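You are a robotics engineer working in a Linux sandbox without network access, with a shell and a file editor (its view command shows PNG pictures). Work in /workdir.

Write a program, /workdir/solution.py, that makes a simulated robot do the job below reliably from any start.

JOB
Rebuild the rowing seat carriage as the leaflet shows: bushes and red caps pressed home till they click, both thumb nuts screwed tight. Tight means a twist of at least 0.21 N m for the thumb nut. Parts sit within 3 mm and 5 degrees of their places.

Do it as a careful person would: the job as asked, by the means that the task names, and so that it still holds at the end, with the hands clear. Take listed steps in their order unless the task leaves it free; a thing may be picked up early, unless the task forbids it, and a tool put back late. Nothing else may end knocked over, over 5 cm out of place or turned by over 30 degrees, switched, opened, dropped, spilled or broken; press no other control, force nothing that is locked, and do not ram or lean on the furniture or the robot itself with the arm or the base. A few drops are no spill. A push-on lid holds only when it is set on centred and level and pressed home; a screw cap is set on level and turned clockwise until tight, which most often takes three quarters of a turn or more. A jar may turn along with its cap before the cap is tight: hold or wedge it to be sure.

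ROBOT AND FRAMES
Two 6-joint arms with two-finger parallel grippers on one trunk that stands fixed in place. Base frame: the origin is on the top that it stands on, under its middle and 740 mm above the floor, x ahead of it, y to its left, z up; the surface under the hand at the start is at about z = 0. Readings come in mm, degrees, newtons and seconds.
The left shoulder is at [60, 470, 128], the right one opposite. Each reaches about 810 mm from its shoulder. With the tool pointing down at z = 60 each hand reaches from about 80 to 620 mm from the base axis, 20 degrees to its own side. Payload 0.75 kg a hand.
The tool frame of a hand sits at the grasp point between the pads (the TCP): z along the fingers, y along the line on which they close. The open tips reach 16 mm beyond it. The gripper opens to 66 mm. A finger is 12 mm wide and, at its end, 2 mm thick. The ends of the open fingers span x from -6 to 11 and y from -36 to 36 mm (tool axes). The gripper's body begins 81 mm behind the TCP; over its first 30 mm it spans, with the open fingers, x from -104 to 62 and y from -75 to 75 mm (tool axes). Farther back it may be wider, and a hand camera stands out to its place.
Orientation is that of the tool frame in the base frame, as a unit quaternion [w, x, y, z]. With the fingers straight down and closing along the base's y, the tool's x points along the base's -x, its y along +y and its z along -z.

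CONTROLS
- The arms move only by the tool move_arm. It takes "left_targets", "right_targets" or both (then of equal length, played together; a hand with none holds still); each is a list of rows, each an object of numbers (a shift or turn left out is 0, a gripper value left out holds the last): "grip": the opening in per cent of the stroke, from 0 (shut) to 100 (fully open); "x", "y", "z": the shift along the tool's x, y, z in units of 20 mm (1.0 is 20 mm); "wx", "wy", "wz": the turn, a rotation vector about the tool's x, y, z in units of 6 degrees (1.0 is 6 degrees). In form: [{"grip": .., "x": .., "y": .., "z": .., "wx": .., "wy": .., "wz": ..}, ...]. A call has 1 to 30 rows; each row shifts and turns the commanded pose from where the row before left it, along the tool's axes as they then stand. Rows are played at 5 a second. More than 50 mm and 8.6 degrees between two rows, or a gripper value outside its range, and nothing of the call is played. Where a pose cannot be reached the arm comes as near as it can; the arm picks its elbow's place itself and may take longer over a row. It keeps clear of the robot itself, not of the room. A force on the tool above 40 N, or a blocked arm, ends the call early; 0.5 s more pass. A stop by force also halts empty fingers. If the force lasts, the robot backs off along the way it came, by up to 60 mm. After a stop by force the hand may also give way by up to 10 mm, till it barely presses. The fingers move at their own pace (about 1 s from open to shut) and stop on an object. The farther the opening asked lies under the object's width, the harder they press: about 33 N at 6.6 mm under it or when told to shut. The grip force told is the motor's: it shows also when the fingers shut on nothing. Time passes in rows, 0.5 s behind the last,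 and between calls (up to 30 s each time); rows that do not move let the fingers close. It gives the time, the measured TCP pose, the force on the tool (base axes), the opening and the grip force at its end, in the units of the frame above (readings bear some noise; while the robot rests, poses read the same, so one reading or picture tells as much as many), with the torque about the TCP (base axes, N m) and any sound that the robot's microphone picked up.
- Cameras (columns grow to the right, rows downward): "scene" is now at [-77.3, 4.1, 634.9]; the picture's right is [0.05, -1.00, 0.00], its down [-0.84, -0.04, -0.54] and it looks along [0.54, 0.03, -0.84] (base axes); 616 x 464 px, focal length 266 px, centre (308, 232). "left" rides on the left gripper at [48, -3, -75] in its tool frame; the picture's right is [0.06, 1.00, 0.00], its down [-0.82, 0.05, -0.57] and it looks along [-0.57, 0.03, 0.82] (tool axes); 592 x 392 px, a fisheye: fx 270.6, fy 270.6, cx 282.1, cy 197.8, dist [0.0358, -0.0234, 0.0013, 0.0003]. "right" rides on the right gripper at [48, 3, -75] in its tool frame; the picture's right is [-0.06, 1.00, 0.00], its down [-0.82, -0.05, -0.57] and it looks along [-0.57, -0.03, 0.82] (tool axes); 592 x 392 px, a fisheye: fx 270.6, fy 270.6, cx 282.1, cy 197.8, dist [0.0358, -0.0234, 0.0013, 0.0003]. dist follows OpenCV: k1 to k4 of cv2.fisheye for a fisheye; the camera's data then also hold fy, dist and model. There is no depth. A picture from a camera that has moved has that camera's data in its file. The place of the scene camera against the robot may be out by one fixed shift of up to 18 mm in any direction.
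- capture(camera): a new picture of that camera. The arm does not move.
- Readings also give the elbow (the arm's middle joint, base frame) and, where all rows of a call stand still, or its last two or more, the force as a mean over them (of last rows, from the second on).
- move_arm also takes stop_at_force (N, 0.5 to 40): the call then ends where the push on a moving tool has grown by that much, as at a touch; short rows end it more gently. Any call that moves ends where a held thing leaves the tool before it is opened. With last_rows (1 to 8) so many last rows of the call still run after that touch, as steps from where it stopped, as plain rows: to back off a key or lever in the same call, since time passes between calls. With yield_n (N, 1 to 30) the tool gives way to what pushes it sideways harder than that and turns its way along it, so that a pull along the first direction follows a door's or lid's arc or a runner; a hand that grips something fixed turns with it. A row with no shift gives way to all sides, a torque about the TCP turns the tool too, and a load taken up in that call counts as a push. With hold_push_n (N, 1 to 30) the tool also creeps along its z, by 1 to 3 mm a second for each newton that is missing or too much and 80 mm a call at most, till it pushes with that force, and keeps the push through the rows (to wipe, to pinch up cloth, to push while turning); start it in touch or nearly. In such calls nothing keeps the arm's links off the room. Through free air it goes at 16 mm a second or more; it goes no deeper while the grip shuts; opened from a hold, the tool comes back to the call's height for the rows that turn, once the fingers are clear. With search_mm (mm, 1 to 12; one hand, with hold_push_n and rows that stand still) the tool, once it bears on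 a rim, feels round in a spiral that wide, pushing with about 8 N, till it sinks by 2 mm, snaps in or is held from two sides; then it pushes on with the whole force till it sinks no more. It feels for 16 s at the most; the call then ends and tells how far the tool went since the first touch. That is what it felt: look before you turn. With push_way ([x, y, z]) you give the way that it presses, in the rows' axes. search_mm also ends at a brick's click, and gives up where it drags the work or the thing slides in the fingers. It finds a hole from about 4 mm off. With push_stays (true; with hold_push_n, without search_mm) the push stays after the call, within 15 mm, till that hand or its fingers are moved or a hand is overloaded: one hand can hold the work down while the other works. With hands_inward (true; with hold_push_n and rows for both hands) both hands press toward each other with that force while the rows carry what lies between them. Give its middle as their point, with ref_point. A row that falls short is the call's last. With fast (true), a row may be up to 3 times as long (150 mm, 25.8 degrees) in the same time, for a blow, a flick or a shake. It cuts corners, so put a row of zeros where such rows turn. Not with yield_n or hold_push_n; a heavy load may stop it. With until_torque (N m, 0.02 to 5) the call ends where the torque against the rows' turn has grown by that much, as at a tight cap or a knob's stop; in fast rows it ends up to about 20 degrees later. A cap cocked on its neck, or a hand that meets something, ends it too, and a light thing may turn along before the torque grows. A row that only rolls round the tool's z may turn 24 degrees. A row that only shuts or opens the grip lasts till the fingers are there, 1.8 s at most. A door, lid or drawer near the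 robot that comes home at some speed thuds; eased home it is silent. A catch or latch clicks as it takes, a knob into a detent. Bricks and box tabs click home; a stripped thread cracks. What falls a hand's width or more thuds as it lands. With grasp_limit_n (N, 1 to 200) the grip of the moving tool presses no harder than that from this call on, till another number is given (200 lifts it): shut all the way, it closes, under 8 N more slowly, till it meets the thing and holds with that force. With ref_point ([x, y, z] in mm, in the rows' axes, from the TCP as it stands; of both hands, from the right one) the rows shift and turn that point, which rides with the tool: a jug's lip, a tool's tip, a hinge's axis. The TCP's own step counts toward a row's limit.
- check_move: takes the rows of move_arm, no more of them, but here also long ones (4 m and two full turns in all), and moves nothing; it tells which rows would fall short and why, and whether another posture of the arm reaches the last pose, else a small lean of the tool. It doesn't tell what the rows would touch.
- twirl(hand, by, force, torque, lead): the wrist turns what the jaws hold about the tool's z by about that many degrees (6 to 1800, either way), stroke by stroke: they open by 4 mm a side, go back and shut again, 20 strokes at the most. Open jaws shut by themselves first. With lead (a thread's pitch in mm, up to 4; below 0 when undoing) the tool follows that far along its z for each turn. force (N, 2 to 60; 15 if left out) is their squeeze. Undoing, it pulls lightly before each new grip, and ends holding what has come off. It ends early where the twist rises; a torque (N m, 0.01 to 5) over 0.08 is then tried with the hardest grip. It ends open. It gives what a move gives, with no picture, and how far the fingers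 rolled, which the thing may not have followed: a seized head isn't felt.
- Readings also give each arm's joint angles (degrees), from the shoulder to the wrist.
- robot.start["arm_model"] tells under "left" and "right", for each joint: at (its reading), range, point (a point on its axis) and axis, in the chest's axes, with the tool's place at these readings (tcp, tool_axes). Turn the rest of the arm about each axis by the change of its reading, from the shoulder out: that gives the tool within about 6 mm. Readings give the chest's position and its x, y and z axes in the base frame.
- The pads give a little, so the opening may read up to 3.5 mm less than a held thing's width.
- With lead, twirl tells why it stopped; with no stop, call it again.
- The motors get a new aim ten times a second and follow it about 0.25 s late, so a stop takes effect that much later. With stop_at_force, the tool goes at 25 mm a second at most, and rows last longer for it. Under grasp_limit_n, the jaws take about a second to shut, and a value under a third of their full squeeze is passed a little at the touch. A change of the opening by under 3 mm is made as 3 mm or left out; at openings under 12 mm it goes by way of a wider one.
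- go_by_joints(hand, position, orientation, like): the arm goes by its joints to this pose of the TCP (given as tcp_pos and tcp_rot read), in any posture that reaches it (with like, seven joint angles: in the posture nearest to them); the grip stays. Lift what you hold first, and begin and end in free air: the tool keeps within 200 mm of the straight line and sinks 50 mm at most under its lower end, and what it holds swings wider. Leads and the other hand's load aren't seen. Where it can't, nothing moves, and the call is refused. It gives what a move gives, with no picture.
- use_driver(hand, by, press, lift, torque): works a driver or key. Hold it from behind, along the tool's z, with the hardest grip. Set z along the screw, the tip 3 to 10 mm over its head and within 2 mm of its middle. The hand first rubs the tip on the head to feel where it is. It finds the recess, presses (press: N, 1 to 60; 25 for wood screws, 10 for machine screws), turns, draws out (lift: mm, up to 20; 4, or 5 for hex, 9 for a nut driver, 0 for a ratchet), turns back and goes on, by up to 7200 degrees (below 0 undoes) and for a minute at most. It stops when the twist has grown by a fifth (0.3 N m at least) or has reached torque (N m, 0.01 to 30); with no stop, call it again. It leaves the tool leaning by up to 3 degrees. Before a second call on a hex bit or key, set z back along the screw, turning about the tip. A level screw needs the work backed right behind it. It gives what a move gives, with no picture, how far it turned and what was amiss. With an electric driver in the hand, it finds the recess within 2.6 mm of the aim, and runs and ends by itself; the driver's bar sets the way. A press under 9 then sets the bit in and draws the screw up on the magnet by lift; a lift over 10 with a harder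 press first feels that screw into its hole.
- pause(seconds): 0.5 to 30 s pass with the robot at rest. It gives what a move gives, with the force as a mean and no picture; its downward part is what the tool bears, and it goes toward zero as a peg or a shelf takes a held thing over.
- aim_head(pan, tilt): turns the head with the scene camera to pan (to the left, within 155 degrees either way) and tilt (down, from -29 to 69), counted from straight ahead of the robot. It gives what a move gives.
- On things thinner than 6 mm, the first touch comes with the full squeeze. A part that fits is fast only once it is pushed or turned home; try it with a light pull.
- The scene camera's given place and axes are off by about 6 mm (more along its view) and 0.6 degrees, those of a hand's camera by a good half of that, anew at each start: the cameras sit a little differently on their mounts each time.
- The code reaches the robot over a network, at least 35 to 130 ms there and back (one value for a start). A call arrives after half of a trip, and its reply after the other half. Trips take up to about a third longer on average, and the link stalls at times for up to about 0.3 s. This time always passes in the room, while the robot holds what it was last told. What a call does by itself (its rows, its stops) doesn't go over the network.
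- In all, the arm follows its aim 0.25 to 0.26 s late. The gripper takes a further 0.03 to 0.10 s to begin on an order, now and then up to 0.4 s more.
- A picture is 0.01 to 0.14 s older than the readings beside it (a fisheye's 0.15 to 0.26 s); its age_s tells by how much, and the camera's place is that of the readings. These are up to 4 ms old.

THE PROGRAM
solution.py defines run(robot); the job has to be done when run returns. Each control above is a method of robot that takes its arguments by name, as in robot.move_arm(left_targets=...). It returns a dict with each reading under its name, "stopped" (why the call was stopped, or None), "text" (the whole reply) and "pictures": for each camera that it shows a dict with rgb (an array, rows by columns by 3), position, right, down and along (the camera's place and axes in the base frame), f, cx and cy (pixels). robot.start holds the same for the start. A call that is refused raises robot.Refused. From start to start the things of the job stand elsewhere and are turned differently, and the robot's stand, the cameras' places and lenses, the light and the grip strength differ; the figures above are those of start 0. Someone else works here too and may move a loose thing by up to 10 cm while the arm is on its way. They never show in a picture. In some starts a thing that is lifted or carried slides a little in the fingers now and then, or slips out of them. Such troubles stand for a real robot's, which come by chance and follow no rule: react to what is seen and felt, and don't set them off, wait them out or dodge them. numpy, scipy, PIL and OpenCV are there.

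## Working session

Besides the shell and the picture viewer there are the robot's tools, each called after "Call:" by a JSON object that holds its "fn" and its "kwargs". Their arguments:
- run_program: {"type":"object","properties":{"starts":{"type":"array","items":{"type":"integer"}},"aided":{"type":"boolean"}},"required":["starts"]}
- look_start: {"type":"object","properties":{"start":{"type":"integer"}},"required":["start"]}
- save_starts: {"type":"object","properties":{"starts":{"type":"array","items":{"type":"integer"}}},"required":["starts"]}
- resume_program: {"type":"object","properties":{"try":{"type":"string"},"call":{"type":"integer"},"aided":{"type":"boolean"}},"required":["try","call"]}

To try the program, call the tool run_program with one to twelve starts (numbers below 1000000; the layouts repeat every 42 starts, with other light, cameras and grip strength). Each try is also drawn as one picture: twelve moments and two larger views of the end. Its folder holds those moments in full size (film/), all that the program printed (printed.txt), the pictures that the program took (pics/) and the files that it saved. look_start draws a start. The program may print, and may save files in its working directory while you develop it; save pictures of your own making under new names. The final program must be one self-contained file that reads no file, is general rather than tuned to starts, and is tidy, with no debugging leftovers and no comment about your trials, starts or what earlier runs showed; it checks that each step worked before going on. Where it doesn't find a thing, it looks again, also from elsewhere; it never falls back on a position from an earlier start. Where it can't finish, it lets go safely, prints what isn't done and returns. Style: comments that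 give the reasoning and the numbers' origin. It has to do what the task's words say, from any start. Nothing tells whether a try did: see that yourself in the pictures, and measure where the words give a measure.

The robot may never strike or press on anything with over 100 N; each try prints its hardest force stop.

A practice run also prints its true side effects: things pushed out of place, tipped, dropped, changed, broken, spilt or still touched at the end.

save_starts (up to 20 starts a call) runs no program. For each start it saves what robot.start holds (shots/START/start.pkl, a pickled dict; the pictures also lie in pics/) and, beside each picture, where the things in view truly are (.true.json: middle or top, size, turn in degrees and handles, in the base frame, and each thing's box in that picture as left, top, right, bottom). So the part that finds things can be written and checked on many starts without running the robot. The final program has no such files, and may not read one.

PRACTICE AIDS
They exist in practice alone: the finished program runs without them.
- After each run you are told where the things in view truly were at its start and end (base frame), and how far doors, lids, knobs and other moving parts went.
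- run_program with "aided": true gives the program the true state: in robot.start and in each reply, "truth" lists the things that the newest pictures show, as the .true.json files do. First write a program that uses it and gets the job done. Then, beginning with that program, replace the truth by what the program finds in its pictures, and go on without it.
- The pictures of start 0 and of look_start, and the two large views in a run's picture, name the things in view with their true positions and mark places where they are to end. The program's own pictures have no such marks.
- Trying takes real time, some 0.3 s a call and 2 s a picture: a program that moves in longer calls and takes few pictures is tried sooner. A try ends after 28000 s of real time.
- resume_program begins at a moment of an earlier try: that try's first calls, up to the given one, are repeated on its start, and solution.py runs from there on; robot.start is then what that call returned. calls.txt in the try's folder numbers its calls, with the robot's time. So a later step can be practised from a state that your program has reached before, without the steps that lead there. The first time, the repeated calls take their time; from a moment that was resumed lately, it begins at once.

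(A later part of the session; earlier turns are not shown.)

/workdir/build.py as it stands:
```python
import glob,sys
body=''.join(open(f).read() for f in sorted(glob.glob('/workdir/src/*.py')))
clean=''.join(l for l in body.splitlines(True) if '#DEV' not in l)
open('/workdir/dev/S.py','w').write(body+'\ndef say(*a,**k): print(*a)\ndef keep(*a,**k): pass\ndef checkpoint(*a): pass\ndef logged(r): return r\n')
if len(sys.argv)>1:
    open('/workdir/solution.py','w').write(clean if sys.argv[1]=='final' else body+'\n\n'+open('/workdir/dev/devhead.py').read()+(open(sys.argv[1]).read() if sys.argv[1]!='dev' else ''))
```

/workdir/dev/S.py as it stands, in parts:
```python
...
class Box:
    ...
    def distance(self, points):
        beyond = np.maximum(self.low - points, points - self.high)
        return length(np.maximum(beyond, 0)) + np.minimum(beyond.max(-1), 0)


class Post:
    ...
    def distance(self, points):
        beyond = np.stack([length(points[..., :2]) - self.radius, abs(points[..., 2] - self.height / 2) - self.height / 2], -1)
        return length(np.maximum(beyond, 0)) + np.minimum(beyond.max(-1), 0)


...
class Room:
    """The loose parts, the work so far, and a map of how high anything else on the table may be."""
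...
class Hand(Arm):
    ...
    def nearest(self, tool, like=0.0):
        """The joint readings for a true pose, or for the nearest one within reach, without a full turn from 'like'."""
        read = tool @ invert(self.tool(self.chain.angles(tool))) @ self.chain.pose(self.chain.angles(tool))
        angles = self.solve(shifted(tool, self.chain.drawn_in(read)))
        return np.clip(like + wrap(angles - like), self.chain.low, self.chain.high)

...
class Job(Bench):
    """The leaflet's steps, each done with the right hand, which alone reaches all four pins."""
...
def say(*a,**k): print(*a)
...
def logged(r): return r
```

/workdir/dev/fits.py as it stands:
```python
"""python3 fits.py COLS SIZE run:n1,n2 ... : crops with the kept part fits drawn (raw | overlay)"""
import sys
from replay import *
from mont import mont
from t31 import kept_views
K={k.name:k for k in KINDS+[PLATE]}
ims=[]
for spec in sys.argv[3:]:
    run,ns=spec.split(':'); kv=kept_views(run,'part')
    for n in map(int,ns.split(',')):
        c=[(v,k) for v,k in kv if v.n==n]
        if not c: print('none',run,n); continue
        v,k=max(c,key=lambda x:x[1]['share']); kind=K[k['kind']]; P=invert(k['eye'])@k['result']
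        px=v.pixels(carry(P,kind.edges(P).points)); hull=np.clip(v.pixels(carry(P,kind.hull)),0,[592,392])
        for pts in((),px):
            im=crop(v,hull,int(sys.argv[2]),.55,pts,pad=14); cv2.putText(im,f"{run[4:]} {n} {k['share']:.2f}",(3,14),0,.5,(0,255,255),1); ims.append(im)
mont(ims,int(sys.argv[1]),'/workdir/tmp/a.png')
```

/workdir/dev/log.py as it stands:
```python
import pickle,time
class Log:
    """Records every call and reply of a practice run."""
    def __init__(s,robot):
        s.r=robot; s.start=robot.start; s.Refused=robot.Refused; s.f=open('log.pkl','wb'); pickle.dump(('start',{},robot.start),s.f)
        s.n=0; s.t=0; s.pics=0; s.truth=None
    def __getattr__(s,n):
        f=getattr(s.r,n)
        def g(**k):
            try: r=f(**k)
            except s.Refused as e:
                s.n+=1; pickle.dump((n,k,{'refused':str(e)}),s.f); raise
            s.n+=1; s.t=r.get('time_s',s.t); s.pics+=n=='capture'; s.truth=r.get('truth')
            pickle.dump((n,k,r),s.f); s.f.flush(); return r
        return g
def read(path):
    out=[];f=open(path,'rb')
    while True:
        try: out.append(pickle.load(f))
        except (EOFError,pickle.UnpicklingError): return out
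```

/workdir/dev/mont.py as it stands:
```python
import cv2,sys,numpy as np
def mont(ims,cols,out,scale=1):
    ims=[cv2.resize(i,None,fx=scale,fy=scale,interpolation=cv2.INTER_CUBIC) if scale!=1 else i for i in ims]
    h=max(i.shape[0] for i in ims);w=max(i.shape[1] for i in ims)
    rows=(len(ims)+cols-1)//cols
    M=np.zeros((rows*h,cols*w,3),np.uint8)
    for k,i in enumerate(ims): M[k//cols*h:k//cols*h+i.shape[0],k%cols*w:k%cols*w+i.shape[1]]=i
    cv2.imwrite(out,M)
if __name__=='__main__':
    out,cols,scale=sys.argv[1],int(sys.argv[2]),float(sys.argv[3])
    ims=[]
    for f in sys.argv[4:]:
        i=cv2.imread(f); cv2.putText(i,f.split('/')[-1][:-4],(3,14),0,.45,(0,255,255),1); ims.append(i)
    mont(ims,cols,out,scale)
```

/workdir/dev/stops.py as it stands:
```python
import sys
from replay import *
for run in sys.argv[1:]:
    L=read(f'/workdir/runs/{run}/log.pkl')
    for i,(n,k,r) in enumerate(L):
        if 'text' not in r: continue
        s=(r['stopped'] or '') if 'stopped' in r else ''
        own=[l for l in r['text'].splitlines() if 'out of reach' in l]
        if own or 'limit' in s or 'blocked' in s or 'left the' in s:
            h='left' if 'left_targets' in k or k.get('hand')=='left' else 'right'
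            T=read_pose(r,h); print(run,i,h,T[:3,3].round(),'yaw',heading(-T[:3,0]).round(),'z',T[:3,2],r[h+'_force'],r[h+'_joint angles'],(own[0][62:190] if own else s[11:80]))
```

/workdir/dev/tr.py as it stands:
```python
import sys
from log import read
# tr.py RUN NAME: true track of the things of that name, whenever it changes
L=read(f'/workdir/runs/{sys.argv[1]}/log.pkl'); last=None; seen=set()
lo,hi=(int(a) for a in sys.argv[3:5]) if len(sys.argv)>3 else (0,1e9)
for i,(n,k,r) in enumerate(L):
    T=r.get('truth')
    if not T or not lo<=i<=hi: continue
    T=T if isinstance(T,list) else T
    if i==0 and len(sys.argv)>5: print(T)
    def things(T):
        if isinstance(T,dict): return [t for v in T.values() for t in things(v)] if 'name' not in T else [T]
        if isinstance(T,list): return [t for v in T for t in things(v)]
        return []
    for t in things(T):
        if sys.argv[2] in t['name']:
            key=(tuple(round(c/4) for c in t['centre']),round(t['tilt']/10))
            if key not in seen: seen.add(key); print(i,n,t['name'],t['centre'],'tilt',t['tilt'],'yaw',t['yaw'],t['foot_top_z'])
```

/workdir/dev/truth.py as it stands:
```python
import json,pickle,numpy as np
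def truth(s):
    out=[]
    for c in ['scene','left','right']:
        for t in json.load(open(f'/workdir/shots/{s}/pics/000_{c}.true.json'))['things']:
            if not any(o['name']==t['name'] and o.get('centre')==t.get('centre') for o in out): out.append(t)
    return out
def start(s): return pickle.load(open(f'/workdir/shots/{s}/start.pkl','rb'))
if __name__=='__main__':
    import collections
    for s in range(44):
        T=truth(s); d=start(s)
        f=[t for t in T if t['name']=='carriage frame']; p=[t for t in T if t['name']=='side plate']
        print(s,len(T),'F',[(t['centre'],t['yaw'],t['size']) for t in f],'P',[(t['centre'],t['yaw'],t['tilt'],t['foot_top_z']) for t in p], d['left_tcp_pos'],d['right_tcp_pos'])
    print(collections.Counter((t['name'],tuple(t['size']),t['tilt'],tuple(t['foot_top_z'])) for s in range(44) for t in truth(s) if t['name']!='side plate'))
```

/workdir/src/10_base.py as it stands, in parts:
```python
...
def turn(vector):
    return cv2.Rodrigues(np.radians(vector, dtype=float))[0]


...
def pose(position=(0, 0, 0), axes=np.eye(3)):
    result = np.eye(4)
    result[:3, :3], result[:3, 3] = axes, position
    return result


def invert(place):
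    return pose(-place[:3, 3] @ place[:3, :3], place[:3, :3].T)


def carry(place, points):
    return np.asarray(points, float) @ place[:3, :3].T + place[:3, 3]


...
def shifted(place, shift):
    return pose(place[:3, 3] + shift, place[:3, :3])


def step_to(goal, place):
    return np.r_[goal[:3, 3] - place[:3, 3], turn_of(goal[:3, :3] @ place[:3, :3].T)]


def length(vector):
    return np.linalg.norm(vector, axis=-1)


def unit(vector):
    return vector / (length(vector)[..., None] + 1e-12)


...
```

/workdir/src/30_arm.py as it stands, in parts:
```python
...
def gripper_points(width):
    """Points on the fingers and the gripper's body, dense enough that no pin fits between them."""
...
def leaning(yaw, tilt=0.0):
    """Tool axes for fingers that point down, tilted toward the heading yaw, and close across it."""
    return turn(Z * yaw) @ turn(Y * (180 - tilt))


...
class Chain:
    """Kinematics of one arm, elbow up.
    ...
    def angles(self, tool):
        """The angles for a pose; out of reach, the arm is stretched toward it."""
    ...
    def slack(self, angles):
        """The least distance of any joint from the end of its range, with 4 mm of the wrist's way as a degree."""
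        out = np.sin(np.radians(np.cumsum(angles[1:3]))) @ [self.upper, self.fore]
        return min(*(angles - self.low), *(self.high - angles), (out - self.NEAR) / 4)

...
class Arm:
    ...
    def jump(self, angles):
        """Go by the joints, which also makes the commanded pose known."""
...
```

```bash
cd /workdir/dev; cat > t55.py <<'E'
from replay import *
run,lo,hi=sys.argv[1],int(sys.argv[2]),int(sys.argv[3])
L=read(f'/workdir/runs/{run}/log.pkl')
for i in range(lo,hi+1):
    n,k,r=L[i]; h='left' if 'left_targets' in k or k.get('hand')=='left' or k.get('camera')=='left' else 'right'
    rows=k.get(h+'_targets',[])
    print(i,n,{a:b for a,b in k.items() if 'targets' not in a and a not in('like','orientation')},len(rows),np.array([[w.get(a,0)*s for a,s in zip(('x','y','z','wx','wy','wz'),(20,20,20,6,6,6))] for w in rows[:2]]).round(1).tolist())
    if h+'_tcp_pos' in r: print('    ',r[h+'_tcp_pos'],r[h+'_joint angles'],r[h+'_force'],r[h+'_width'],(r['stopped'] or '')[:200],[l[:250] for l in r['text'].splitlines() if 'reach' in l or 'heard' in l])
E
python3 t55.py 020_start15 574 579; python3 t55.py 020_start10 204 209; cat x6.py; python3 -c "
from replay import *
L=read('/workdir/runs/020_start15/log.pkl'); c=Chain(L[0][2],'right'); print(c.upper,c.fore,c.hand,c.low,c.high,c.shoulder)"
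```

```text
574 move_arm {} 4 [[-0.5, -3.7, 11.4, 0.4, 0.2, 0.2], [1.0, -1.0, -3.3, -1.5, 0.7, 0.1]]
     [278.8, -93.3, 128.9] [58.6, 15.7, 0.0, 88.3, 2.9, 74.4, 104.7] [2.2, 3.8, 0.9] 17.1  []
575 move_arm {} 3 [[0.0, 0.1, -0.0, -0.0, 0.0, -0.6], [-1.1, 0.5, -0.0, -0.1, -0.3, -0.2]]
     [278.4, -92.9, 127.6] [58.6, 15.6, 0.0, 88.7, 3.0, 73.7, 104.1] [1.3, 2.4, -1.2] 17.1  []
576 move_arm {} 3 [[-0.3, 0.8, -0.0, -0.2, -0.1, -0.0], [-0.2, 0.2, -0.0, -0.1, -0.1, -0.0]]
     [279.5, -93.7, 127.7] [58.6, 15.5, 0.0, 88.7, 2.5, 73.6, 104.1] [2.5, 3.2, 0.7] 17.1  []
577 move_arm {'stop_at_force': 38.0} 11 [[-0.6, -0.3, 12.7, 1.5, -0.4, 0.1], [-0.2, 0.1, 4.4, 0.5, -0.1, 0.0]]
     [280.8, -93.3, 111.1] [58.5, 16.8, 0.0, 90.2, 2.6, 71.2, 103.8] [-4.6, -9.9, 26.4] 17.1  []
578 move_arm {} 1 [[0, 0, 0, 0, 0, 0]]
     [280.3, -93.6, 111.4] [58.6, 16.8, 0.0, 90.2, 2.6, 71.5, 103.8] [-0.3, -2.0, 0.2] 28.8  ["right hand out of reach, approached as far as the arm can: row 1 (row 1: the arm can't take that pose from this posture; short by 0.0 mm and 3.0 degrees)"]
579 move_arm {} 5 [[-0.1, -0.5, -13.4, -1.4, 0.2, -0.1], [0.9, 2.4, -11.4, -0.8, 0.2, -0.1]]
     [277.5, -96.9, 111.3] [58.8, 15.0, 0.0, 92.8, 2.2, 69.1, 104.3] [0.4, 0.4, -1.1] 28.8  []
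204 capture {'camera': 'right'} 0 []
205 move_arm {} 15 [[10.3, -5.8, -13.1, 0.0, -0.3, 0.7], [15.4, -16.4, -16.7, 0.0, -0.0, 2.0]]
     [230.1, -469.4, 329.7] [0.0, -31.8, 0.0, 99.2, 0.1, 112.5, 0.1] [0.8, -0.2, 1.6] 65.5  []
206 move_arm {} 18 [[-9.9, 0.4, -9.4, -0.0, -1.6, -0.1], [-26.0, -10.8, -4.6, 0.1, -0.0, 2.3]]
     [445.0, 74.1, 190.1] [45.8, 50.7, 0.0, 16.2, 0.0, 111.3, -1.0] [-3.2, 2.1, 0.4] 65.8  []
207 capture {'camera': 'left'} 0 []
208 move_arm {} 19 [[-2.0, -0.0, -25.2, -0.1, -2.1, 0.0], [2.8, -0.1, -0.2, 0.0, 0.0, -0.0]]
     [445.0, 74.0, 190.1] [45.8, 50.7, 0.0, 16.2, 0.0, 111.3, -1.0] [-2.2, 2.2, -0.8] 65.8  ['left hand out of reach, approached as far as the arm can: row 1 (row 1: the arm is stretched; short by 26.0 mm and 2.0 degrees)']
209 go_by_joints {'hand': 'left', 'position': [443.13081407460743, 72.84578795616389, 203.9699617959808]} 0 []
     [445.5, 74.6, 192.0] [45.8, 51.1, 0.0, 15.1, -0.3, 111.8, -1.0] [-0.4, 0.4, 0.2] 65.8  []
def run(robot):
    robot=logged(robot); job=Job(robot); h=job.right
    h.jump(h.home)
    def check(tool,short=False):
        step=step_to(tool,h.command); own=step.reshape(2,3)@h.command[:3,:3]/[[20],[6]]
        row=dict(zip(("x","y","z","wx","wy","wz"),own.ravel().tolist()))
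        try: r=robot.check_move(right_targets=[row])
        except robot.Refused as e: return 'REFUSED '+str(e)
        return r['text'] if not short else r
    r=check(pose([43,-80,27],leaning(-12)),True); say(r.keys(), r)
    for p,y,t in (([43,-80,27],168,0),([43,-80,27],-57,0),([43,-80,47],-12,0),([300,-80,27],0,0),([300,-80,27],170,0),([40,-147,15],300,-40),([900,0,30],0,0),([100,0,27],90,0),([100,0,27],0,0),([100,0,27],180,0)):
        say(p,y,t,check(pose(p,leaning(y,t))))
    # map of the keep-out zone
    out=[]
    for z in (27,):
      for a in (-90,-45,0):
        for y in range(0,360,45):
            lo=None
            for rr in range(50,200,10):
                tool=pose(turn(Z*a)@X*rr+z*Z,leaning(y))
                t=check(tool); ok='body' not in t
                if ok:
                    pts=carry(tool,gripper_points(66)); g=min(s.distance(carry(invert(p),pts)).min() for p,s in Room.MAST)
                    say(a,y,rr,g,t[:100]); break
305.86833768796663 299.9779991932742 199.7336726743891 [-174.98  -92.79   14.   -175.02   12.   -166.  ] [175.02  81.21 166.79 174.98 125.96 166.  ] [  59.9 -470.   128. ]
```

```bash
cd /workdir; cat > dev/x7.py <<'E'
def run(robot):
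    robot=logged(robot); job=Job(robot)
    for h in job.hands: h.jump(h.home)
    for h in job.hands:
        s=1 if h.hand=='right' else -1
        def check(q):
            rows=[]; at=h.command
            for t in (.5,1):
                tool=h.chain.pose(h.home+t*(q-h.home))
                step=step_to(tool,at); own=step.reshape(2,3)@at[:3,:3]/[[20],[6]]; at=tool
                rows.append(dict(zip(("x","y","z","wx","wy","wz"),own.ravel().tolist())))
            try: r=robot.check_move(**{h.hand+'_targets':rows})
            except robot.Refused as e: return 'REFUSED '+str(e)
            return r['text']
        for az in (0,50,90,120):
            for z in (10,100,200,330):
                res=[]
                for out in range(200,90,-10):
                    tool=pose(h.chain.shoulder*[1,1,0]+turn(Z*az*s)@X*out+z*Z,leaning(az*s)); q=h.chain.angles(tool); t=check(q)
                    if 'every row' not in t: say(h.hand,az,z,out,q,t[:160].replace('\n',' ')); break
                else: say(h.hand,az,z,'all ok',q)
        for yaw in (90,180):
          for z in (10,100):
            for out in range(200,90,-10):
                tool=pose(h.chain.shoulder*[1,1,0]+turn(Z*50*s)@X*out+z*Z,leaning(50*s+yaw*.9)); q=h.chain.angles(tool); t=check(q)
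                if 'every row' not in t: say(h.hand,'yaw',yaw,z,out,q,t[:160].replace('\n',' ')); break
E
python3 build.py dev/x7.py
```

```text
(no output)
```

Call:
{"fn": "run_program", "kwargs": {"starts": [15], "aided": true}}

```text
start 15: the program ran to its end; ended at 17 s after 357 calls; force stops 0; side effects: none; picture: runs/021_start15/film.png
truly, at the start (base frame, mm): side plate middle [448.0, -487.0, 20.0], turned 30.0 degrees; spacer ring middle [448.0, 144.0, 4.0], turned 105.0 degrees; seat roller middle [296.0, 46.0, 25.0], turned 65.0 degrees; guide roller middle [417.0, 192.0, 11.0], turned 96.0 degrees; spacer sleeve middle [152.0, 181.0, 20.0], turned -145.0 degrees; spacer ring middle [342.0, 219.0, 4.0], turned 73.0 degrees; seat roller middle [315.0, -300.0, 25.0], turned -162.0 degrees; guide roller middle [53.0, 114.0, 11.0], turned 101.0 degrees; spacer sleeve middle [165.0, 131.0, 20.0], turned -83.0 degrees; bronze bush middle [313.0, 156.0, 8.0], turned 25.0 degrees; thumb nut middle [151.0, -114.0, 13.0], turned -99.0 degrees; push cap middle [267.0, -406.0, 8.0], turned 23.0 degrees; bronze bush middle [438.0, -14.0, 8.0], turned -120.0 degrees; thumb nut middle [144.0, -371.0, 13.0], turned -60.0 degrees; push cap middle [208.0, -451.0, 8.0], turned -84.0 degrees; carriage frame middle [317.0, -130.0, 55.0], turned -90.0 degrees
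truly, at the end (base frame, mm): side plate middle [448.0, -487.0, 20.0], turned 30.0 degrees; spacer ring middle [448.0, 144.0, 4.0], turned 105.0 degrees; seat roller middle [296.0, 46.0, 25.0], turned 65.0 degrees; guide roller middle [417.0, 192.0, 11.0], turned 96.0 degrees; spacer sleeve middle [152.0, 181.0, 20.0], turned -145.0 degrees; spacer ring middle [342.0, 219.0, 4.0], turned 73.0 degrees; seat roller middle [315.0, -300.0, 25.0], turned -162.0 degrees; guide roller middle [53.0, 114.0, 11.0], turned 101.0 degrees; spacer sleeve middle [165.0, 131.0, 20.0], turned -83.0 degrees; bronze bush middle [313.0, 156.0, 8.0], turned 25.0 degrees; thumb nut middle [151.0, -114.0, 13.0], turned -99.0 degrees; push cap middle [267.0, -406.0, 8.0], turned 23.0 degrees; bronze bush middle [438.0, -14.0, 8.0], turned -120.0 degrees; thumb nut middle [144.0, -371.0, 13.0], turned -60.0 degrees; push cap middle [208.0, -451.0, 8.0], turned -84.0 degrees; dumbbell bar middle [255.0, 680.0, 92.0], turned -90.0 degrees
```

```bash
cd /workdir; cut -c14-230 runs/021_start15/notes.txt
```

```text
t 0 10 160 [  0.   -8.  145.5   0.   42.5   0. ] left hand would fall short: row 2 (row 2: the arm would meet the robot's body; short by 5.0 mm and 0.0 degrees; no clear posture reaches the last pose from here
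ft 0 100 110 [  0.  -36.1 140.7   0.   75.5   0. ] left hand would fall short: row 2 (row 2: the arm would meet the robot's body; short by 5.0 mm and 0.0 degrees; no clear posture reaches the last pose from here
ft 0 200 all ok [  0.  -40.2 122.9   0.   97.3   0. ]
ft 0 330 all ok [  0.  -32.3  93.8   0.  118.5   0. ]
ft 50 10 160 [-50.   -8.  145.5   0.   42.5  -0. ] left hand would fall short: row 2 (row 2: the arm would meet the robot's body; short by 4.0 mm and 1.0 degrees; no clear posture reaches the last pose from here
ft 50 100 all ok [-50.  -39.  141.7   0.   77.3   0. ]
ft 50 200 all ok [-50.  -40.2 122.9   0.   97.3   0. ]
ft 50 330 all ok [-50.  -32.3  93.8   0.  118.5   0. ]
ft 90 10 160 [-90.   -8.  145.5  -0.   42.5   0. ] left hand would fall short: row 2 (row 2: the arm would meet the robot's body; short by 12.0 mm and 2.0 degrees; no clear posture reaches the last pose from her
ft 90 100 110 [-90.  -36.1 140.7  -0.   75.5   0. ] left hand would fall short: row 2 (row 2: the arm would meet the robot's body; short by 10.0 mm and 3.0 degrees; no clear posture reaches the last pose from her
eft 90 200 all ok [-90.  -40.2 122.9  -0.   97.3  -0. ]
eft 90 330 all ok [-90.  -32.3  93.8  -0.  118.5   0. ]
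eft 120 10 170 [-120.    -5.9  143.7   -0.    42.1    0. ] left hand would fall short: row 2 (row 2: the arm would meet the robot's body; short by 13.0 mm and 3.0 degrees; no clear posture reaches the last pose from h
eft 120 100 110 [-120.   -36.1  140.7   -0.    75.5    0. ] left hand would fall short: row 2 (row 2: the arm would meet the robot's body; short by 10.0 mm and 3.0 degrees; no clear posture reaches the last pose from 
eft 120 200 all ok [-120.   -40.2  122.9   -0.    97.3    0. ]
eft 120 330 all ok [-120.   -32.3   93.8   -0.   118.5    0. ]
eft yaw 90 10 180 [-50.   -3.8 141.9   0.   41.9 -81. ] left hand would fall short: row 2 (row 2: the arm would meet the robot's body; short by 4.0 mm and 0.0 degrees; no clear posture reaches the last pose from here
eft yaw 90 100 110 [-50.  -36.1 140.7   0.   75.5 -81. ] left hand would fall short: row 2 (row 2: the arm would meet the robot's body; short by 9.0 mm and 1.0 degrees; no clear posture reaches the last pose from here
eft yaw 180 10 160 [ -50.    -8.   145.5    0.    42.5 -162. ] left hand would fall short: row 2 (row 2: the arm would meet the robot's body; short by 4.0 mm and 1.0 degrees; no clear posture reaches the last pose fro
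eft yaw 180 100 100 [ -50.   -39.   141.7    0.    77.3 -162. ] left hand would fall short: row 2 (row 2: the arm would meet the robot's body; short by 7.0 mm and 3.0 degrees; no clear posture reaches the last pose fr
ight 0 10 160 [  0.   -8.  145.5   0.   42.5   0. ] right hand would fall short: row 2 (row 2: the arm would meet the robot's body; short by 5.0 mm and 0.0 degrees; no clear posture reaches the last pose from her
ight 0 100 110 [  0.  -36.1 140.7   0.   75.5   0. ] right hand would fall short: row 2 (row 2: the arm would meet the robot's body; short by 5.0 mm and 0.0 degrees; no clear posture reaches the last pose from her
ight 0 200 all ok [  0.  -40.2 122.9   0.   97.3   0. ]
ight 0 330 all ok [  0.  -32.3  93.8   0.  118.5   0. ]
ight 50 10 160 [ 50.   -8.  145.5  -0.   42.5   0. ] right hand would fall short: row 2 (row 2: the arm would meet the robot's body; short by 4.0 mm and 1.0 degrees; no clear posture reaches the last pose from her
ight 50 100 all ok [ 50.  -39.  141.7  -0.   77.3   0. ]
ight 50 200 all ok [ 50.  -40.2 122.9  -0.   97.3   0. ]
ight 50 330 all ok [ 50.  -32.3  93.8  -0.  118.5   0. ]
ight 90 10 160 [ 90.   -8.  145.5   0.   42.5   0. ] right hand would fall short: row 2 (row 2: the arm would meet the robot's body; short by 12.0 mm and 2.0 degrees; no clear posture reaches the last pose from he
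ight 90 100 110 [ 90.  -36.1 140.7   0.   75.5   0. ] right hand would fall short: row 2 (row 2: the arm would meet the robot's body; short by 10.0 mm and 3.0 degrees; no clear posture reaches the last pose from he
ight 90 200 all ok [ 90.  -40.2 122.9   0.   97.3  -0. ]
ight 90 330 all ok [ 90.  -32.3  93.8   0.  118.5   0. ]
ight 120 10 170 [120.   -5.8 143.7   0.   42.1  -0. ] right hand would fall short: row 2 (row 2: the arm would meet the robot's body; short by 13.0 mm and 3.0 degrees; no clear posture reaches the last pose from he
ight 120 100 110 [120.  -36.1 140.7   0.   75.5  -0. ] right hand would fall short: row 2 (row 2: the arm would meet the robot's body; short by 10.0 mm and 3.0 degrees; no clear posture reaches the last pose from he
ight 120 200 all ok [120.  -40.2 122.9   0.   97.3  -0. ]
ight 120 330 all ok [120.  -32.3  93.8   0.  118.5  -0. ]
ight yaw 90 10 170 [ 50.   -5.8 143.7   0.   42.1 -81. ] right hand would fall short: row 2 (row 2: the arm would meet the robot's body; short by 40.0 mm and 14.0 degrees; no clear posture reaches the last pose from h
ight yaw 90 100 110 [ 50.  -36.1 140.7   0.   75.5 -81. ] right hand would fall short: row 2 (row 2: the arm would meet the robot's body; short by 7.0 mm and 3.0 degrees; no clear posture reaches the last pose from he
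ight yaw 180 10 160 [  50.    -8.   145.5    0.    42.5 -162. ] right hand would fall short: row 2 (row 2: the arm would meet the robot's body; short by 7.0 mm and 4.0 degrees; no clear posture reaches the last pose f
```

```bash
cd /workdir/dev; grep -A12 "473 p109" ../runs/020_start15/notes.txt | cut -c1-200 | grep -v settle; python3 t55.py 020_start15 475 486 | grep -v "^[0-9]" | cut -c1-150; python3 - <<'E'
from truth import *
for s in range(42):
    for t in truth(s):
        if t['name'] in('spacer ring','seat roller','guide roller','spacer sleeve','bronze bush','thumb nut','push cap'):
            c=t['centre']; d=np.hypot(c[0]-60,abs(c[1])-470)
            if d<190: print(s,t['name'],c,round(d),end=' | ')
E
python3 -c "
import cv2
from mont import mont
a=cv2.imread('/workdir/runs/020_start15/film/00_0s.png'); print(a.shape); cv2.imwrite('/workdir/tmp/a.png',a)"
```

```text
[473 p109 t784] TROUBLE the arm is in its own way
[476 p110 t790] loose push cap [ 202. -454.] 0 1.00; push cap [ 262. -409.] 0 1.00; thumb nut [ 138. -372.] 0 0.98; thumb nut [435. 315.] 0 0.55;
[476 p110 t790] candidate thumb nut 4.28 right [ 138.5 -372.    12.5] [0. 0. 1.] 0.98 81.27 -24
[478 p111 t794]    sees push cap [ 204.  -456.8    8. ] 0 0.95; thumb nut [ 140.  -375.2   12.5] 0 0.83;
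[478 p111 t794] candidate thumb nut -1.75 right [ 140.  -375.2   12.5] [0. 0. 1.] 0.83 79.79 -24
[480 p112 t796]    near 1.00 [  0.   -0.3   1.2   0.    0.  -15.1]
[482 p112 t800]    reach [-1.  -0.4 -0.2] [ 1.8  0.6 -0.3] [-0.5, 0.2, 1.2] 
[483 p112 t801]    grip 28.60 33.20 [0.3, 2.9, 6.0]
[485 p113 t802]    load thumb nut 1.00 [-8.2 -0.1 27.3] [ 24.7   0.2 -51.7] 28.60
[485 p113 t802] hand over 0.16 (array([ 160., -300.,    0.]), 90)
[487 p114 t804]    load thumb nut 1.00 [-8.2 -0.2 27.2] [ 24.7   0.3 -51.7] 28.60
[488 p114 t807]    reach [ 1.1  1.4 -9.4] [ 1.1 -0.5 -0.1] [0.9, 0.5, -0.9] stopp
     [229.1, -470.5, 330.6] [0.1, -31.8, 0.0, 99.0, -0.2, 112.8, 0.0] [-0.9, 0.7, -1.7] 43.0  []
     [138.2, -329.8, 96.6] [69.6, -15.9, 0.0, 136.5, -7.2, 81.7, -15.8] [-0.6, 0.8, 1.1] 65.9  []
     [139.0, -349.2, 58.8] [67.7, -14.1, 0.0, 143.7, -8.2, 72.6, -16.3] [-0.5, -0.5, 2.1] 43.0  []
     [142.8, -356.8, 44.7] [61.5, -11.5, 0.0, 144.9, -5.7, 69.7, -7.6] [0.2, 1.0, 1.3] 43.0  []
     [141.7, -363.7, 26.7] [61.2, -8.3, 0.0, 147.0, -6.4, 65.5, -7.8] [-0.5, 0.2, 1.2] 43.0  []
     [141.5, -364.1, 26.4] [61.2, -8.3, 0.0, 147.1, -6.4, 65.5, -7.8] [0.3, 2.9, 6.0] 28.6  []
     [141.0, -365.4, 51.3] [60.9, -14.0, 0.0, 145.7, -6.0, 71.6, -9.1] [-0.1, 0.4, -1.9] 28.6  []
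     [160.1, -289.9, 49.4] [68.5, -0.5, 0.0, 131.7, -8.2, 72.4, -14.9] [0.0, -2.7, -1.0] 28.6  []
0 spacer sleeve [212.0, 361.0, 20.0] 187 | 1 thumb nut [222.0, -532.0, 13.0] 173 | 2 thumb nut [235.0, -434.0, 13.0] 179 | 3 thumb nut [221.0, -464.0, 13.0] 161 | 5 push cap [120.0, -296.0, 8.0] 184 | 7 push cap [241.0, -491.0, 8.0] 182 | 10 thumb nut [102.0, -343.0, 13.0] 134 | 10 push cap [171.0, -356.0, 8.0] 159 | 11 push cap [85.0, -338.0, 8.0] 134 | 12 push cap [83.0, -317.0, 8.0] 155 | 13 thumb nut [173.0, -347.0, 13.0] 167 | 14 spacer ring [111.0, 299.0, 4.0] 178 | 15 thumb nut [144.0, -371.0, 13.0] 130 | 15 push cap [208.0, -451.0, 8.0] 149 | 19 thumb nut [215.0, -369.0, 13.0] 185 | 20 seat roller [91.0, 314.0, 25.0] 159 | 20 thumb nut [193.0, -418.0, 13.0] 143 | 22 push cap [196.0, -385.0, 8.0] 160 | 23 push cap [92.0, -307.0, 8.0] 166 | 24 thumb nut [105.0, -322.0, 13.0] 155 | 25 thumb nut [104.0, -317.0, 13.0] 159 | 25 thumb nut [170.0, -363.0, 13.0] 153 | 26 thumb nut [219.0, -381.0, 13.0] 182 | 27 thumb nut [194.0, -363.0, 13.0] 171 | 29 push cap [109.0, -310.0, 8.0] 167 | 30 push cap [120.0, -298.0, 8.0] 182 | 32 seat roller [115.0, 332.0, 25.0] 149 | 32 push cap [211.0, -433.0, 8.0] 155 | 35 seat roller [149.0, 329.0, 25.0] 167 | 35 push cap [218.0, -416.0, 8.0] 167 | 36 push cap [173.0, -390.0, 8.0] 138 | 37 thumb nut [160.0, -363.0, 13.0] 146 | 38 thumb nut [211.0, -422.0, 13.0] 158 | 40 push cap [117.0, -315.0, 8.0] 165 | 41 thumb nut [178.0, -333.0, 13.0] 181 | (400, 640, 3)
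```

View /workdir/tmp/a.png

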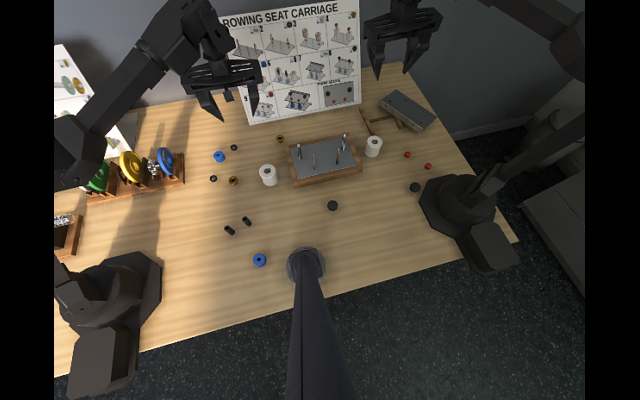

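```bash
cd /workdir; cat > dev/x7.py <<'E'
def run(robot):
    robot0=robot; robot=logged(robot); job=Job(robot)
    for h in job.hands: h.jump(h.home)
    h=job.right; rng=np.random.default_rng(0); out=[]
    def check(tools,op):
        rows=[]; at=h.command
        for tool in tools:
            step=step_to(tool,at); own=step.reshape(2,3)@at[:3,:3]/[[20],[6]]; at=tool
            rows.append(dict(zip(("x","y","z","wx","wy","wz"),own.ravel().tolist()),grip=op/.66))
        try: r=robot0.check_move(right_targets=rows)
        except robot.Refused as e: return 'REFUSED '+str(e)
        return r['text']
    while len(out)<1500:
        mast=len(out)%3==2; op=rng.choice([30,45,66])
        if mast: p=turn(Z*rng.uniform(-100,100))@X*rng.uniform(70,190)
        else: p=h.chain.shoulder*[1,1,0]+turn(Z*rng.uniform(-20,100))@X*rng.uniform(115,200)
        p[2]=rng.choice([rng.uniform(15,45),rng.uniform(15,130)])
        tool=pose(p,leaning(rng.uniform(0,360),rng.choice([0,0,12,-12,24,-24,36,-40,48])))
        q=h.chain.angles(tool)
        if h.chain.slack(q)<1: continue
        pts=carry(tool,gripper_points(op))
        if not mast and length((pts-h.chain.shoulder)[pts[:,2]<150][:,:2]).min()<45: continue
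        if mast and not -10<min(s.distance(carry(invert(pl),pts)).min() for pl,s in Room.MAST)<35: continue
        up=h.chain.angles(h.tool(h.nearest(shifted(tool,120*Z+60*unit(p*[1,1,0]-(0 if mast else h.chain.shoulder*[1,1,0]))),q)))
        t=check([h.chain.pose(h.home+s*(up-h.home)) for s in(.25,.5,.75,1)]+[tool],op)
        out.append((mast,op,tool,t))
    pickle.dump(out,open('zone.pkl','wb'))
E
python3 build.py dev/x7.py
```

```text
(no output)
```

Call:
{"fn": "run_program", "kwargs": {"starts": [15], "aided": true}}

```text
start 15: the program ran to its end; ended at 65 s after 1502 calls; force stops 0; side effects: none; picture: runs/022_start15/film.png
truly, at the start (base frame, mm): side plate middle [448.0, -487.0, 20.0], turned 30.0 degrees; spacer ring middle [448.0, 144.0, 4.0], turned 105.0 degrees; seat roller middle [296.0, 46.0, 25.0], turned 65.0 degrees; guide roller middle [417.0, 192.0, 11.0], turned 96.0 degrees; spacer sleeve middle [152.0, 181.0, 20.0], turned -145.0 degrees; spacer ring middle [342.0, 219.0, 4.0], turned 73.0 degrees; seat roller middle [315.0, -300.0, 25.0], turned -162.0 degrees; guide roller middle [53.0, 114.0, 11.0], turned 101.0 degrees; spacer sleeve middle [165.0, 131.0, 20.0], turned -83.0 degrees; bronze bush middle [313.0, 156.0, 8.0], turned 25.0 degrees; thumb nut middle [151.0, -114.0, 13.0], turned -99.0 degrees; push cap middle [267.0, -406.0, 8.0], turned 23.0 degrees; bronze bush middle [438.0, -14.0, 8.0], turned -120.0 degrees; thumb nut middle [144.0, -371.0, 13.0], turned -60.0 degrees; push cap middle [208.0, -451.0, 8.0], turned -84.0 degrees; carriage frame middle [317.0, -130.0, 55.0], turned -90.0 degrees
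truly, at the end (base frame, mm): side plate middle [448.0, -487.0, 20.0], turned 30.0 degrees; spacer ring middle [448.0, 144.0, 4.0], turned 105.0 degrees; seat roller middle [296.0, 46.0, 25.0], turned 65.0 degrees; guide roller middle [417.0, 192.0, 11.0], turned 96.0 degrees; spacer sleeve middle [152.0, 181.0, 20.0], turned -145.0 degrees; spacer ring middle [342.0, 219.0, 4.0], turned 73.0 degrees; seat roller middle [315.0, -300.0, 25.0], turned -162.0 degrees; guide roller middle [53.0, 114.0, 11.0], turned 101.0 degrees; spacer sleeve middle [165.0, 131.0, 20.0], turned -83.0 degrees; bronze bush middle [313.0, 156.0, 8.0], turned 25.0 degrees; thumb nut middle [151.0, -114.0, 13.0], turned -99.0 degrees; push cap middle [267.0, -406.0, 8.0], turned 23.0 degrees; bronze bush middle [438.0, -14.0, 8.0], turned -120.0 degrees; thumb nut middle [144.0, -371.0, 13.0], turned -60.0 degrees; push cap middle [208.0, -451.0, 8.0], turned -84.0 degrees; dumbbell bar middle [255.0, 680.0, 92.0], turned -90.0 degrees
```

```bash
cd /workdir/dev; cat > t56.py <<'E'
from replay import *
import pickle,collections
D=pickle.load(open('/workdir/runs/022_start15/zone.pkl','rb'))
print(collections.Counter((m,re.sub(r'[\d.]+ (mm|degrees)','',t.split(';')[0])[:90]) for m,op,T,t in D))
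sh=np.array([60,-470,0.])
for mast in (False,True):
    d=[(op,T,'every row' in t) for m,op,T,t in D if m==mast and ('every row' in t or ('row 5 (row 5' in t and 'body' in t))]
    ok=np.array([x[2] for x in d]); P=[carry(T,gripper_points(op)) for op,T,_ in d]
    print(mast,len(d),ok.mean())
    if mast:
        g=np.array([min(s.distance(carry(invert(pl),p)).min() for pl,s in Room.MAST) for p in P])
        for lo in range(-10,35,5): s=(g>=lo)&(g<lo+5); print(lo,s.sum(),(~ok[s]).sum())
    else:
        # the least radius at each height that is reached by some allowed pose
        A=np.vstack([p-sh for p,o in zip(P,ok) if o]); r=length(A[:,:2])
        print([(z,round(r[(A[:,2]>=z)&(A[:,2]<z+10)].min())) for z in range(0,240,10)])
        best=[]
        for r1,h1,r2,h2 in product(range(90,125,5),range(20,120,10),range(50,100,5),range(120,220,15)):
            g=np.array([min(Post(r1,h1).distance(p-sh).min(),Post(r2,h2).distance(p-sh).min()) for p in P[:]]) if 0 else None
        R=[length((p-sh)[:,:2]) for p in P]; H=[p[:,2] for p in P]; hs=np.arange(10,230,10)
        M=np.array([[r[h<z].min() if (h<z).any() else 999 for z in hs] for r,h in zip(R,H)])
        for i,j in combinations(range(len(hs)),2):
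            for r1,r2 in product(range(85,135,3),range(45,115,3)):
                free=(M[:,i]>r1)&(M[:,j]>r2); best.append((3*(free&~ok).sum()+(~free&ok).sum(),(free&~ok).sum(),(~free&ok).sum(),r1,hs[i],r2,hs[j]))
        print(*sorted(best)[:6],sep='\n')
E
python3 t56.py
```

```text
Counter({(False, 'every row is in reach'): 547, (False, "right hand would fall short: row 5 (row 5: the arm would meet the robot's body"): 453, (True, 'every row is in reach'): 404, (True, "right hand would fall short: row 5 (row 5: the arm would meet the robot's body"): 73, (True, "right hand would fall short: row 4, 5 (row 4: the arm would meet the robot's body"): 22, (True, "right hand would fall short: row 4 (row 4: the arm would meet the robot's body"): 1})
False 1000 0.547
[(0, 109), (10, 111), (20, 110), (30, 109), (40, 108), (50, 107), (60, 103), (70, 92), (80, 80), (90, 54), (100, 59), (110, 51), (120, 49), (130, 51), (140, 49), (150, 23), (160, 31), (170, 39), (180, 29), (190, 36), (200, 20), (210, 19), (220, 31), (230, 29)]
(np.int64(110), np.int64(9), np.int64(83), 121, np.int64(90), 45, np.int64(100))
(np.int64(110), np.int64(9), np.int64(83), 121, np.int64(90), 45, np.int64(110))
(np.int64(110), np.int64(9), np.int64(83), 121, np.int64(90), 45, np.int64(120))
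(np.int64(110), np.int64(9), np.int64(83), 121, np.int64(90), 45, np.int64(130))
(np.int64(110), np.int64(9), np.int64(83), 121, np.int64(90), 45, np.int64(140))
(np.int64(110), np.int64(9), np.int64(83), 121, np.int64(90), 45, np.int64(150))
True 477 0.8469601677148847
-10 43 23
-5 57 15
0 57 15
5 61 12
10 63 5
15 50 1
20 54 2
25 40 0
30 52 0
```

```bash
cd /workdir/dev; python3 stops.py 020_start11 020_start12 $(cd ../runs; ls -d 016_* | while read d; do [ -f $d/log.pkl ] && echo $d; done) 2>&1 | grep "left the" | cut -c1-60; python3 tr.py 020_start11 "seat roller" | cut -c1-110; python3 tr.py 020_start11 "thumb nut" | cut -c1-110;  python3 tr.py 020_start12 "thumb nut"| cut -c1-110; grep -l "left the tool\|slipped" ../runs/01[5-9]*/notes.txt; python3 t55.py 020_start11 107 110 | cut -c1-220
```

```text
020_start11 109 right [141.  70.  77.] yaw 82.0 z [ 0.04  0.
020_start11 127 left [153.  24.  94.] yaw -86.0 z [-0.04 -0.
020_start11 209 right [ 169. -123.  124.] yaw 93.0 z [ 0.02 
020_start11 538 right [361. -46. 146.] yaw 99.0 z [ 0.01 -0.
020_start12 142 left [403. 404.  76.] yaw -88.0 z [ 0.05 -0.
020_start12 565 right [ 366. -220.  115.] yaw -38.0 z [-0.01
0 start seat roller [217.0, 153.0, 25.0] tilt 0 yaw 60.0 [0.0, 50.0]
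0 start seat roller [447.0, 255.0, 25.0] tilt 0 yaw 22.0 [0.0, 50.0]
88 move_arm seat roller [213.0, 155.0, 49.0] tilt 1 yaw 60.0 [24.0, 75.0]
90 move_arm seat roller [139.0, 61.0, 53.0] tilt 1 yaw 33.0 [28.0, 78.0]
92 move_arm seat roller [138.0, 61.0, 26.0] tilt 1 yaw 33.0 [0.0, 51.0]
106 move_arm seat roller [139.0, 61.0, 25.0] tilt 0 yaw 34.0 [0.0, 50.0]
107 move_arm seat roller [142.0, 64.0, 29.0] tilt 3 yaw 34.0 [2.0, 55.0]
108 capture seat roller [140.0, 71.0, 30.0] tilt 9 yaw 31.0 [1.0, 60.0]
109 move_arm seat roller [137.0, 77.0, 25.0] tilt 0 yaw 25.0 [0.0, 50.0]
125 move_arm seat roller [443.0, 257.0, 48.0] tilt 1 yaw 22.0 [23.0, 73.0]
127 move_arm seat roller [224.0, 115.0, 24.0] tilt 90 yaw 20.0 [-8.0, 56.0]
144 move_arm seat roller [137.0, 73.0, 43.0] tilt 0 yaw 25.0 [18.0, 68.0]
146 move_arm seat roller [282.0, -6.0, 145.0] tilt 0 yaw -80.0 [120.0, 170.0]
148 move_arm seat roller [280.0, -7.0, 130.0] tilt 1 yaw -80.0 [104.0, 155.0]
149 move_arm seat roller [279.0, -10.0, 132.0] tilt 0 yaw -80.0 [107.0, 157.0]
151 move_arm seat roller [281.0, -9.0, 61.0] tilt 1 yaw -81.0 [35.0, 87.0]
189 move_arm seat roller [227.0, 116.0, 23.0] tilt 90 yaw 20.0 [-8.0, 55.0]
190 move_arm seat roller [226.0, 116.0, 48.0] tilt 91 yaw 20.0 [16.0, 79.0]
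192 move_arm seat roller [92.0, -106.0, 123.0] tilt 30 yaw 90.0 [86.0, 160.0]
193 move_arm seat roller [70.0, -137.0, 49.0] tilt 2 yaw 119.0 [23.0, 75.0]
195 move_arm seat roller [75.0, -144.0, 26.0] tilt 2 yaw 120.0 [0.0, 52.0]
207 move_arm seat roller [77.0, -146.0, 52.0] tilt 1 yaw 118.0 [26.0, 77.0]
209 move_arm seat roller [136.0, -195.0, 24.0] tilt 90 yaw 14.0 [-9.0, 57.0]
210 go_by_joints seat roller [141.0, -194.0, 24.0] tilt 90 yaw 14.0 [-8.0, 56.0]
222 move_arm seat roller [139.0, -193.0, 48.0] tilt 91 yaw 13.0 [16.0, 81.0]
224 move_arm seat roller [99.0, -206.0, 46.0] tilt 2 yaw 153.0 [21.0, 72.0]
226 move_arm seat roller [96.0, -204.0, 26.0] tilt 1 yaw 153.0 [0.0, 51.0]
237 move_arm seat roller [96.0, -205.0, 51.0] tilt 1 yaw 153.0 [25.0, 76.0]
239 move_arm seat roller [281.0, -156.0, 150.0] tilt 0 yaw 169.0 [125.0, 175.0]
241 move_arm seat roller [281.0, -151.0, 133.0] tilt 1 yaw 169.0 [107.0, 159.0]
246 move_arm seat roller [282.0, -152.0, 116.0] tilt 0 yaw 169.0 [91.0, 141.0]
248 move_arm seat roller [280.0, -11.0, 61.0] tilt 0 yaw -81.0 [36.0, 86.0]
248 move_arm seat roller [281.0, -151.0, 61.0] tilt 1 yaw 169.0 [35.0, 87.0]
0 start thumb nut [228.0, -278.0, 13.0] tilt 0 yaw -107.0 [0.0, 25.0]
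0 start thumb nut [422.0, -88.0, 13.0] tilt 0 yaw 101.0 [0.0, 25.0]
536 move_arm thumb nut [422.0, -89.0, 36.0] tilt 1 yaw 102.0 [23.0, 49.0]
566 capture thumb nut [280.0, -10.0, 113.0] tilt 0 yaw -123.0 [100.0, 125.0]
597 move_arm thumb nut [280.0, -10.0, 109.0] tilt 0 yaw 104.0 [96.0, 121.0]
0 start thumb nut [373.0, -239.0, 13.0] tilt 0 yaw -116.0 [0.0, 25.0]
0 start thumb nut [298.0, -260.0, 13.0] tilt 0 yaw 169.0 [0.0, 25.0]
92 move_arm thumb nut [299.0, -259.0, 13.0] tilt 1 yaw 169.0 [0.0, 25.0]
506 move_arm thumb nut [300.0, -259.0, 35.0] tilt 1 yaw 169.0 [22.0, 48.0]
508 move_arm thumb nut [333.0, -9.0, 138.0] tilt 0 yaw -30.0 [126.0, 151.0]
510 move_arm thumb nut [332.0, -5.0, 122.0] tilt 1 yaw -30.0 [109.0, 135.0]
511 move_arm thumb nut [330.0, -10.0, 122.0] tilt 1 yaw -30.0 [109.0, 134.0]
512 move_arm thumb nut [331.0, -10.0, 122.0] tilt 1 yaw -30.0 [109.0, 134.0]
514 move_arm thumb nut [331.0, -9.0, 113.0] tilt 0 yaw -30.0 [101.0, 126.0]
515 move_arm thumb nut [330.0, -9.0, 113.0] tilt 0 yaw -30.0 [101.0, 126.0]
537 move_arm thumb nut [330.0, -10.0, 109.0] tilt 0 yaw -90.0 [97.0, 122.0]
563 move_arm thumb nut [371.0, -240.0, 36.0] tilt 1 yaw -116.0 [23.0, 49.0]
565 move_arm thumb nut [321.0, -206.0, 13.0] tilt 180 yaw -153.0 [0.0, 25.0]
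684 move_arm thumb nut [323.0, -206.0, 13.0] tilt 180 yaw -153.0 [0.0, 25.0]
685 move_arm thumb nut [322.0, -207.0, 35.0] tilt 179 yaw -153.0 [22.0, 47.0]
687 move_arm thumb nut [257.0, -321.0, 35.0] tilt 103 yaw -135.0 [11.0, 58.0]
689 move_arm thumb nut [257.0, -320.0, 33.0] tilt 103 yaw -135.0 [10.0, 56.0]
691 move_arm thumb nut [215.0, -242.0, 13.0] tilt 180 yaw -104.0 [0.0, 25.0]
700 move_arm thumb nut [216.0, -244.0, 13.0] tilt 180 yaw -104.0 [0.0, 25.0]
701 move_arm thumb nut [216.0, -244.0, 36.0] tilt 179 yaw -104.0 [23.0, 49.0]
703 move_arm thumb nut [333.0, -149.0, 146.0] tilt 179 yaw -45.0 [133.0, 158.0]
705 move_arm thumb nut [332.0, -149.0, 128.0] tilt 179 yaw -45.0 [115.0, 141.0]
707 move_arm thumb nut [332.0, -148.0, 117.0] tilt 179 yaw -45.0 [104.0, 130.0]
708 move_arm thumb nut [333.0, -149.0, 114.0] tilt 179 yaw -45.0 [101.0, 127.0]
712 move_arm thumb nut [332.0, -150.0, 142.0] tilt 179 yaw -41.0 [130.0, 155.0]
713 move_arm thumb nut [317.0, -79.0, 168.0] tilt 179 yaw -80.0 [155.0, 180.0]
715 move_arm thumb nut [295.0, -85.0, 165.0] tilt 169 yaw -124.0 [149.0, 182.0]
717 move_arm thumb nut [331.0, -139.0, 155.0] tilt 154 yaw -32.0 [135.0, 176.0]
722 move_arm thumb nut [330.0, -147.0, 131.0] tilt 178 yaw 0.0 [118.0, 144.0]
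727 move_arm thumb nut [334.0, -152.0, 114.0] tilt 178 yaw 160.0 [101.0, 127.0]
729 move_arm thumb nut [340.0, -156.0, 112.0] tilt 159 yaw 160.0 [94.0, 130.0]
730 move_arm thumb nut [314.0, -150.0, 111.0] tilt 165 yaw -131.0 [93.0, 128.0]
732 move_arm thumb nut [313.0, -153.0, 111.0] tilt 166 yaw -138.0 [93.0, 128.0]
761 move_arm thumb nut [313.0, -153.0, 134.0] tilt 165 yaw -138.0 [116.0, 151.0]
763 move_arm thumb nut [135.0, -124.0, 34.0] tilt 103 yaw 107.0 [12.0, 55.0]
766 move_arm thumb nut [134.0, -121.0, 17.0] tilt 103 yaw 107.0 [-4.0, 39.0]
767 move_arm thumb nut [123.0, -124.0, 13.0] tilt 66 yaw 119.0 [-8.0, 35.0]
768 move_arm thumb nut [122.0, -124.0, 13.0] tilt 66 yaw 121.0 [-8.0, 35.0]
782 move_arm thumb nut [122.0, -123.0, 14.0] tilt 66 yaw 121.0 [-8.0, 35.0]
783 move_arm thumb nut [122.0, -123.0, 38.0] tilt 65 yaw 121.0 [16.0, 59.0]
785 move_arm thumb nut [140.0, -104.0, 39.0] tilt 29 yaw 10.0 [19.0, 60.0]
787 move_arm thumb nut [137.0, -105.0, 17.0] tilt 30 yaw 10.0 [-4.0, 37.0]
788 move_arm thumb nut [141.0, -115.0, 13.0] tilt 0 yaw 10.0 [0.0, 25.0]
797 move_arm thumb nut [144.0, -116.0, 13.0] tilt 0 yaw 11.0 [0.0, 25.0]
798 move_arm thumb nut [143.0, -116.0, 37.0] tilt 1 yaw 11.0 [24.0, 50.0]
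800 move_arm thumb nut [332.0, -149.0, 135.0] tilt 1 yaw 1.0 [123.0, 148.0]
802 move_arm thumb nut [332.0, -149.0, 120.0] tilt 1 yaw 1.0 [108.0, 133.0]
803 move_arm thumb nut [330.0, -150.0, 113.0] tilt 0 yaw 0.0 [101.0, 126.0]
813 move_arm thumb nut [331.0, -10.0, 107.0] tilt 0 yaw 29.0 [95.0, 120.0]
828 move_arm thumb nut [330.0, -150.0, 109.0] tilt 0 yaw 36.0 [96.0, 122.0]
../runs/015_start3/notes.txt
107 move_arm {} 4 [[-2.9, -1.0, -29.1, -0.1, -3.0, 0.1], [0.6, -0.4, -10.5, -0.0, -0.6, 0.0]]
     [140.4, 68.9, 73.7] [82.2, 41.7, 0.0, 55.8, -1.9, 81.5, 1.0] [0.4, 0.8, -1.0] 48.2  []
108 capture {'camera': 'right'} 0 []
109 move_arm {} 18 [[-0.4, -3.8, -3.6, 0.0, -0.1, 1.6], [1.1, -7.5, -4.5, -0.4, 0.2, 5.5]]
     [140.7, 69.8, 76.6] [82.2, 41.6, 0.0, 55.5, -1.9, 81.7, 1.0] [-0.2, -0.1, -1.7] 0.0 stopped in row 1 (right hand): the held thing left the tool; the commanded pose is now the measured one []
110 go_by_joints {'hand': 'right', 'position': [142.03962444696103, 73.41643329507971, 92.4699182419645]} 0 []
     [141.1, 70.5, 77.9] [82.2, 41.6, 0.0, 55.2, -2.0, 81.8, 1.0] [0.0, 2.5, 0.3] 0.0  []
```

```bash
cd /workdir/dev; python3 fits.py 4 400 020_start13:403,405,407 020_start14:390
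```

```text
(no output)
```

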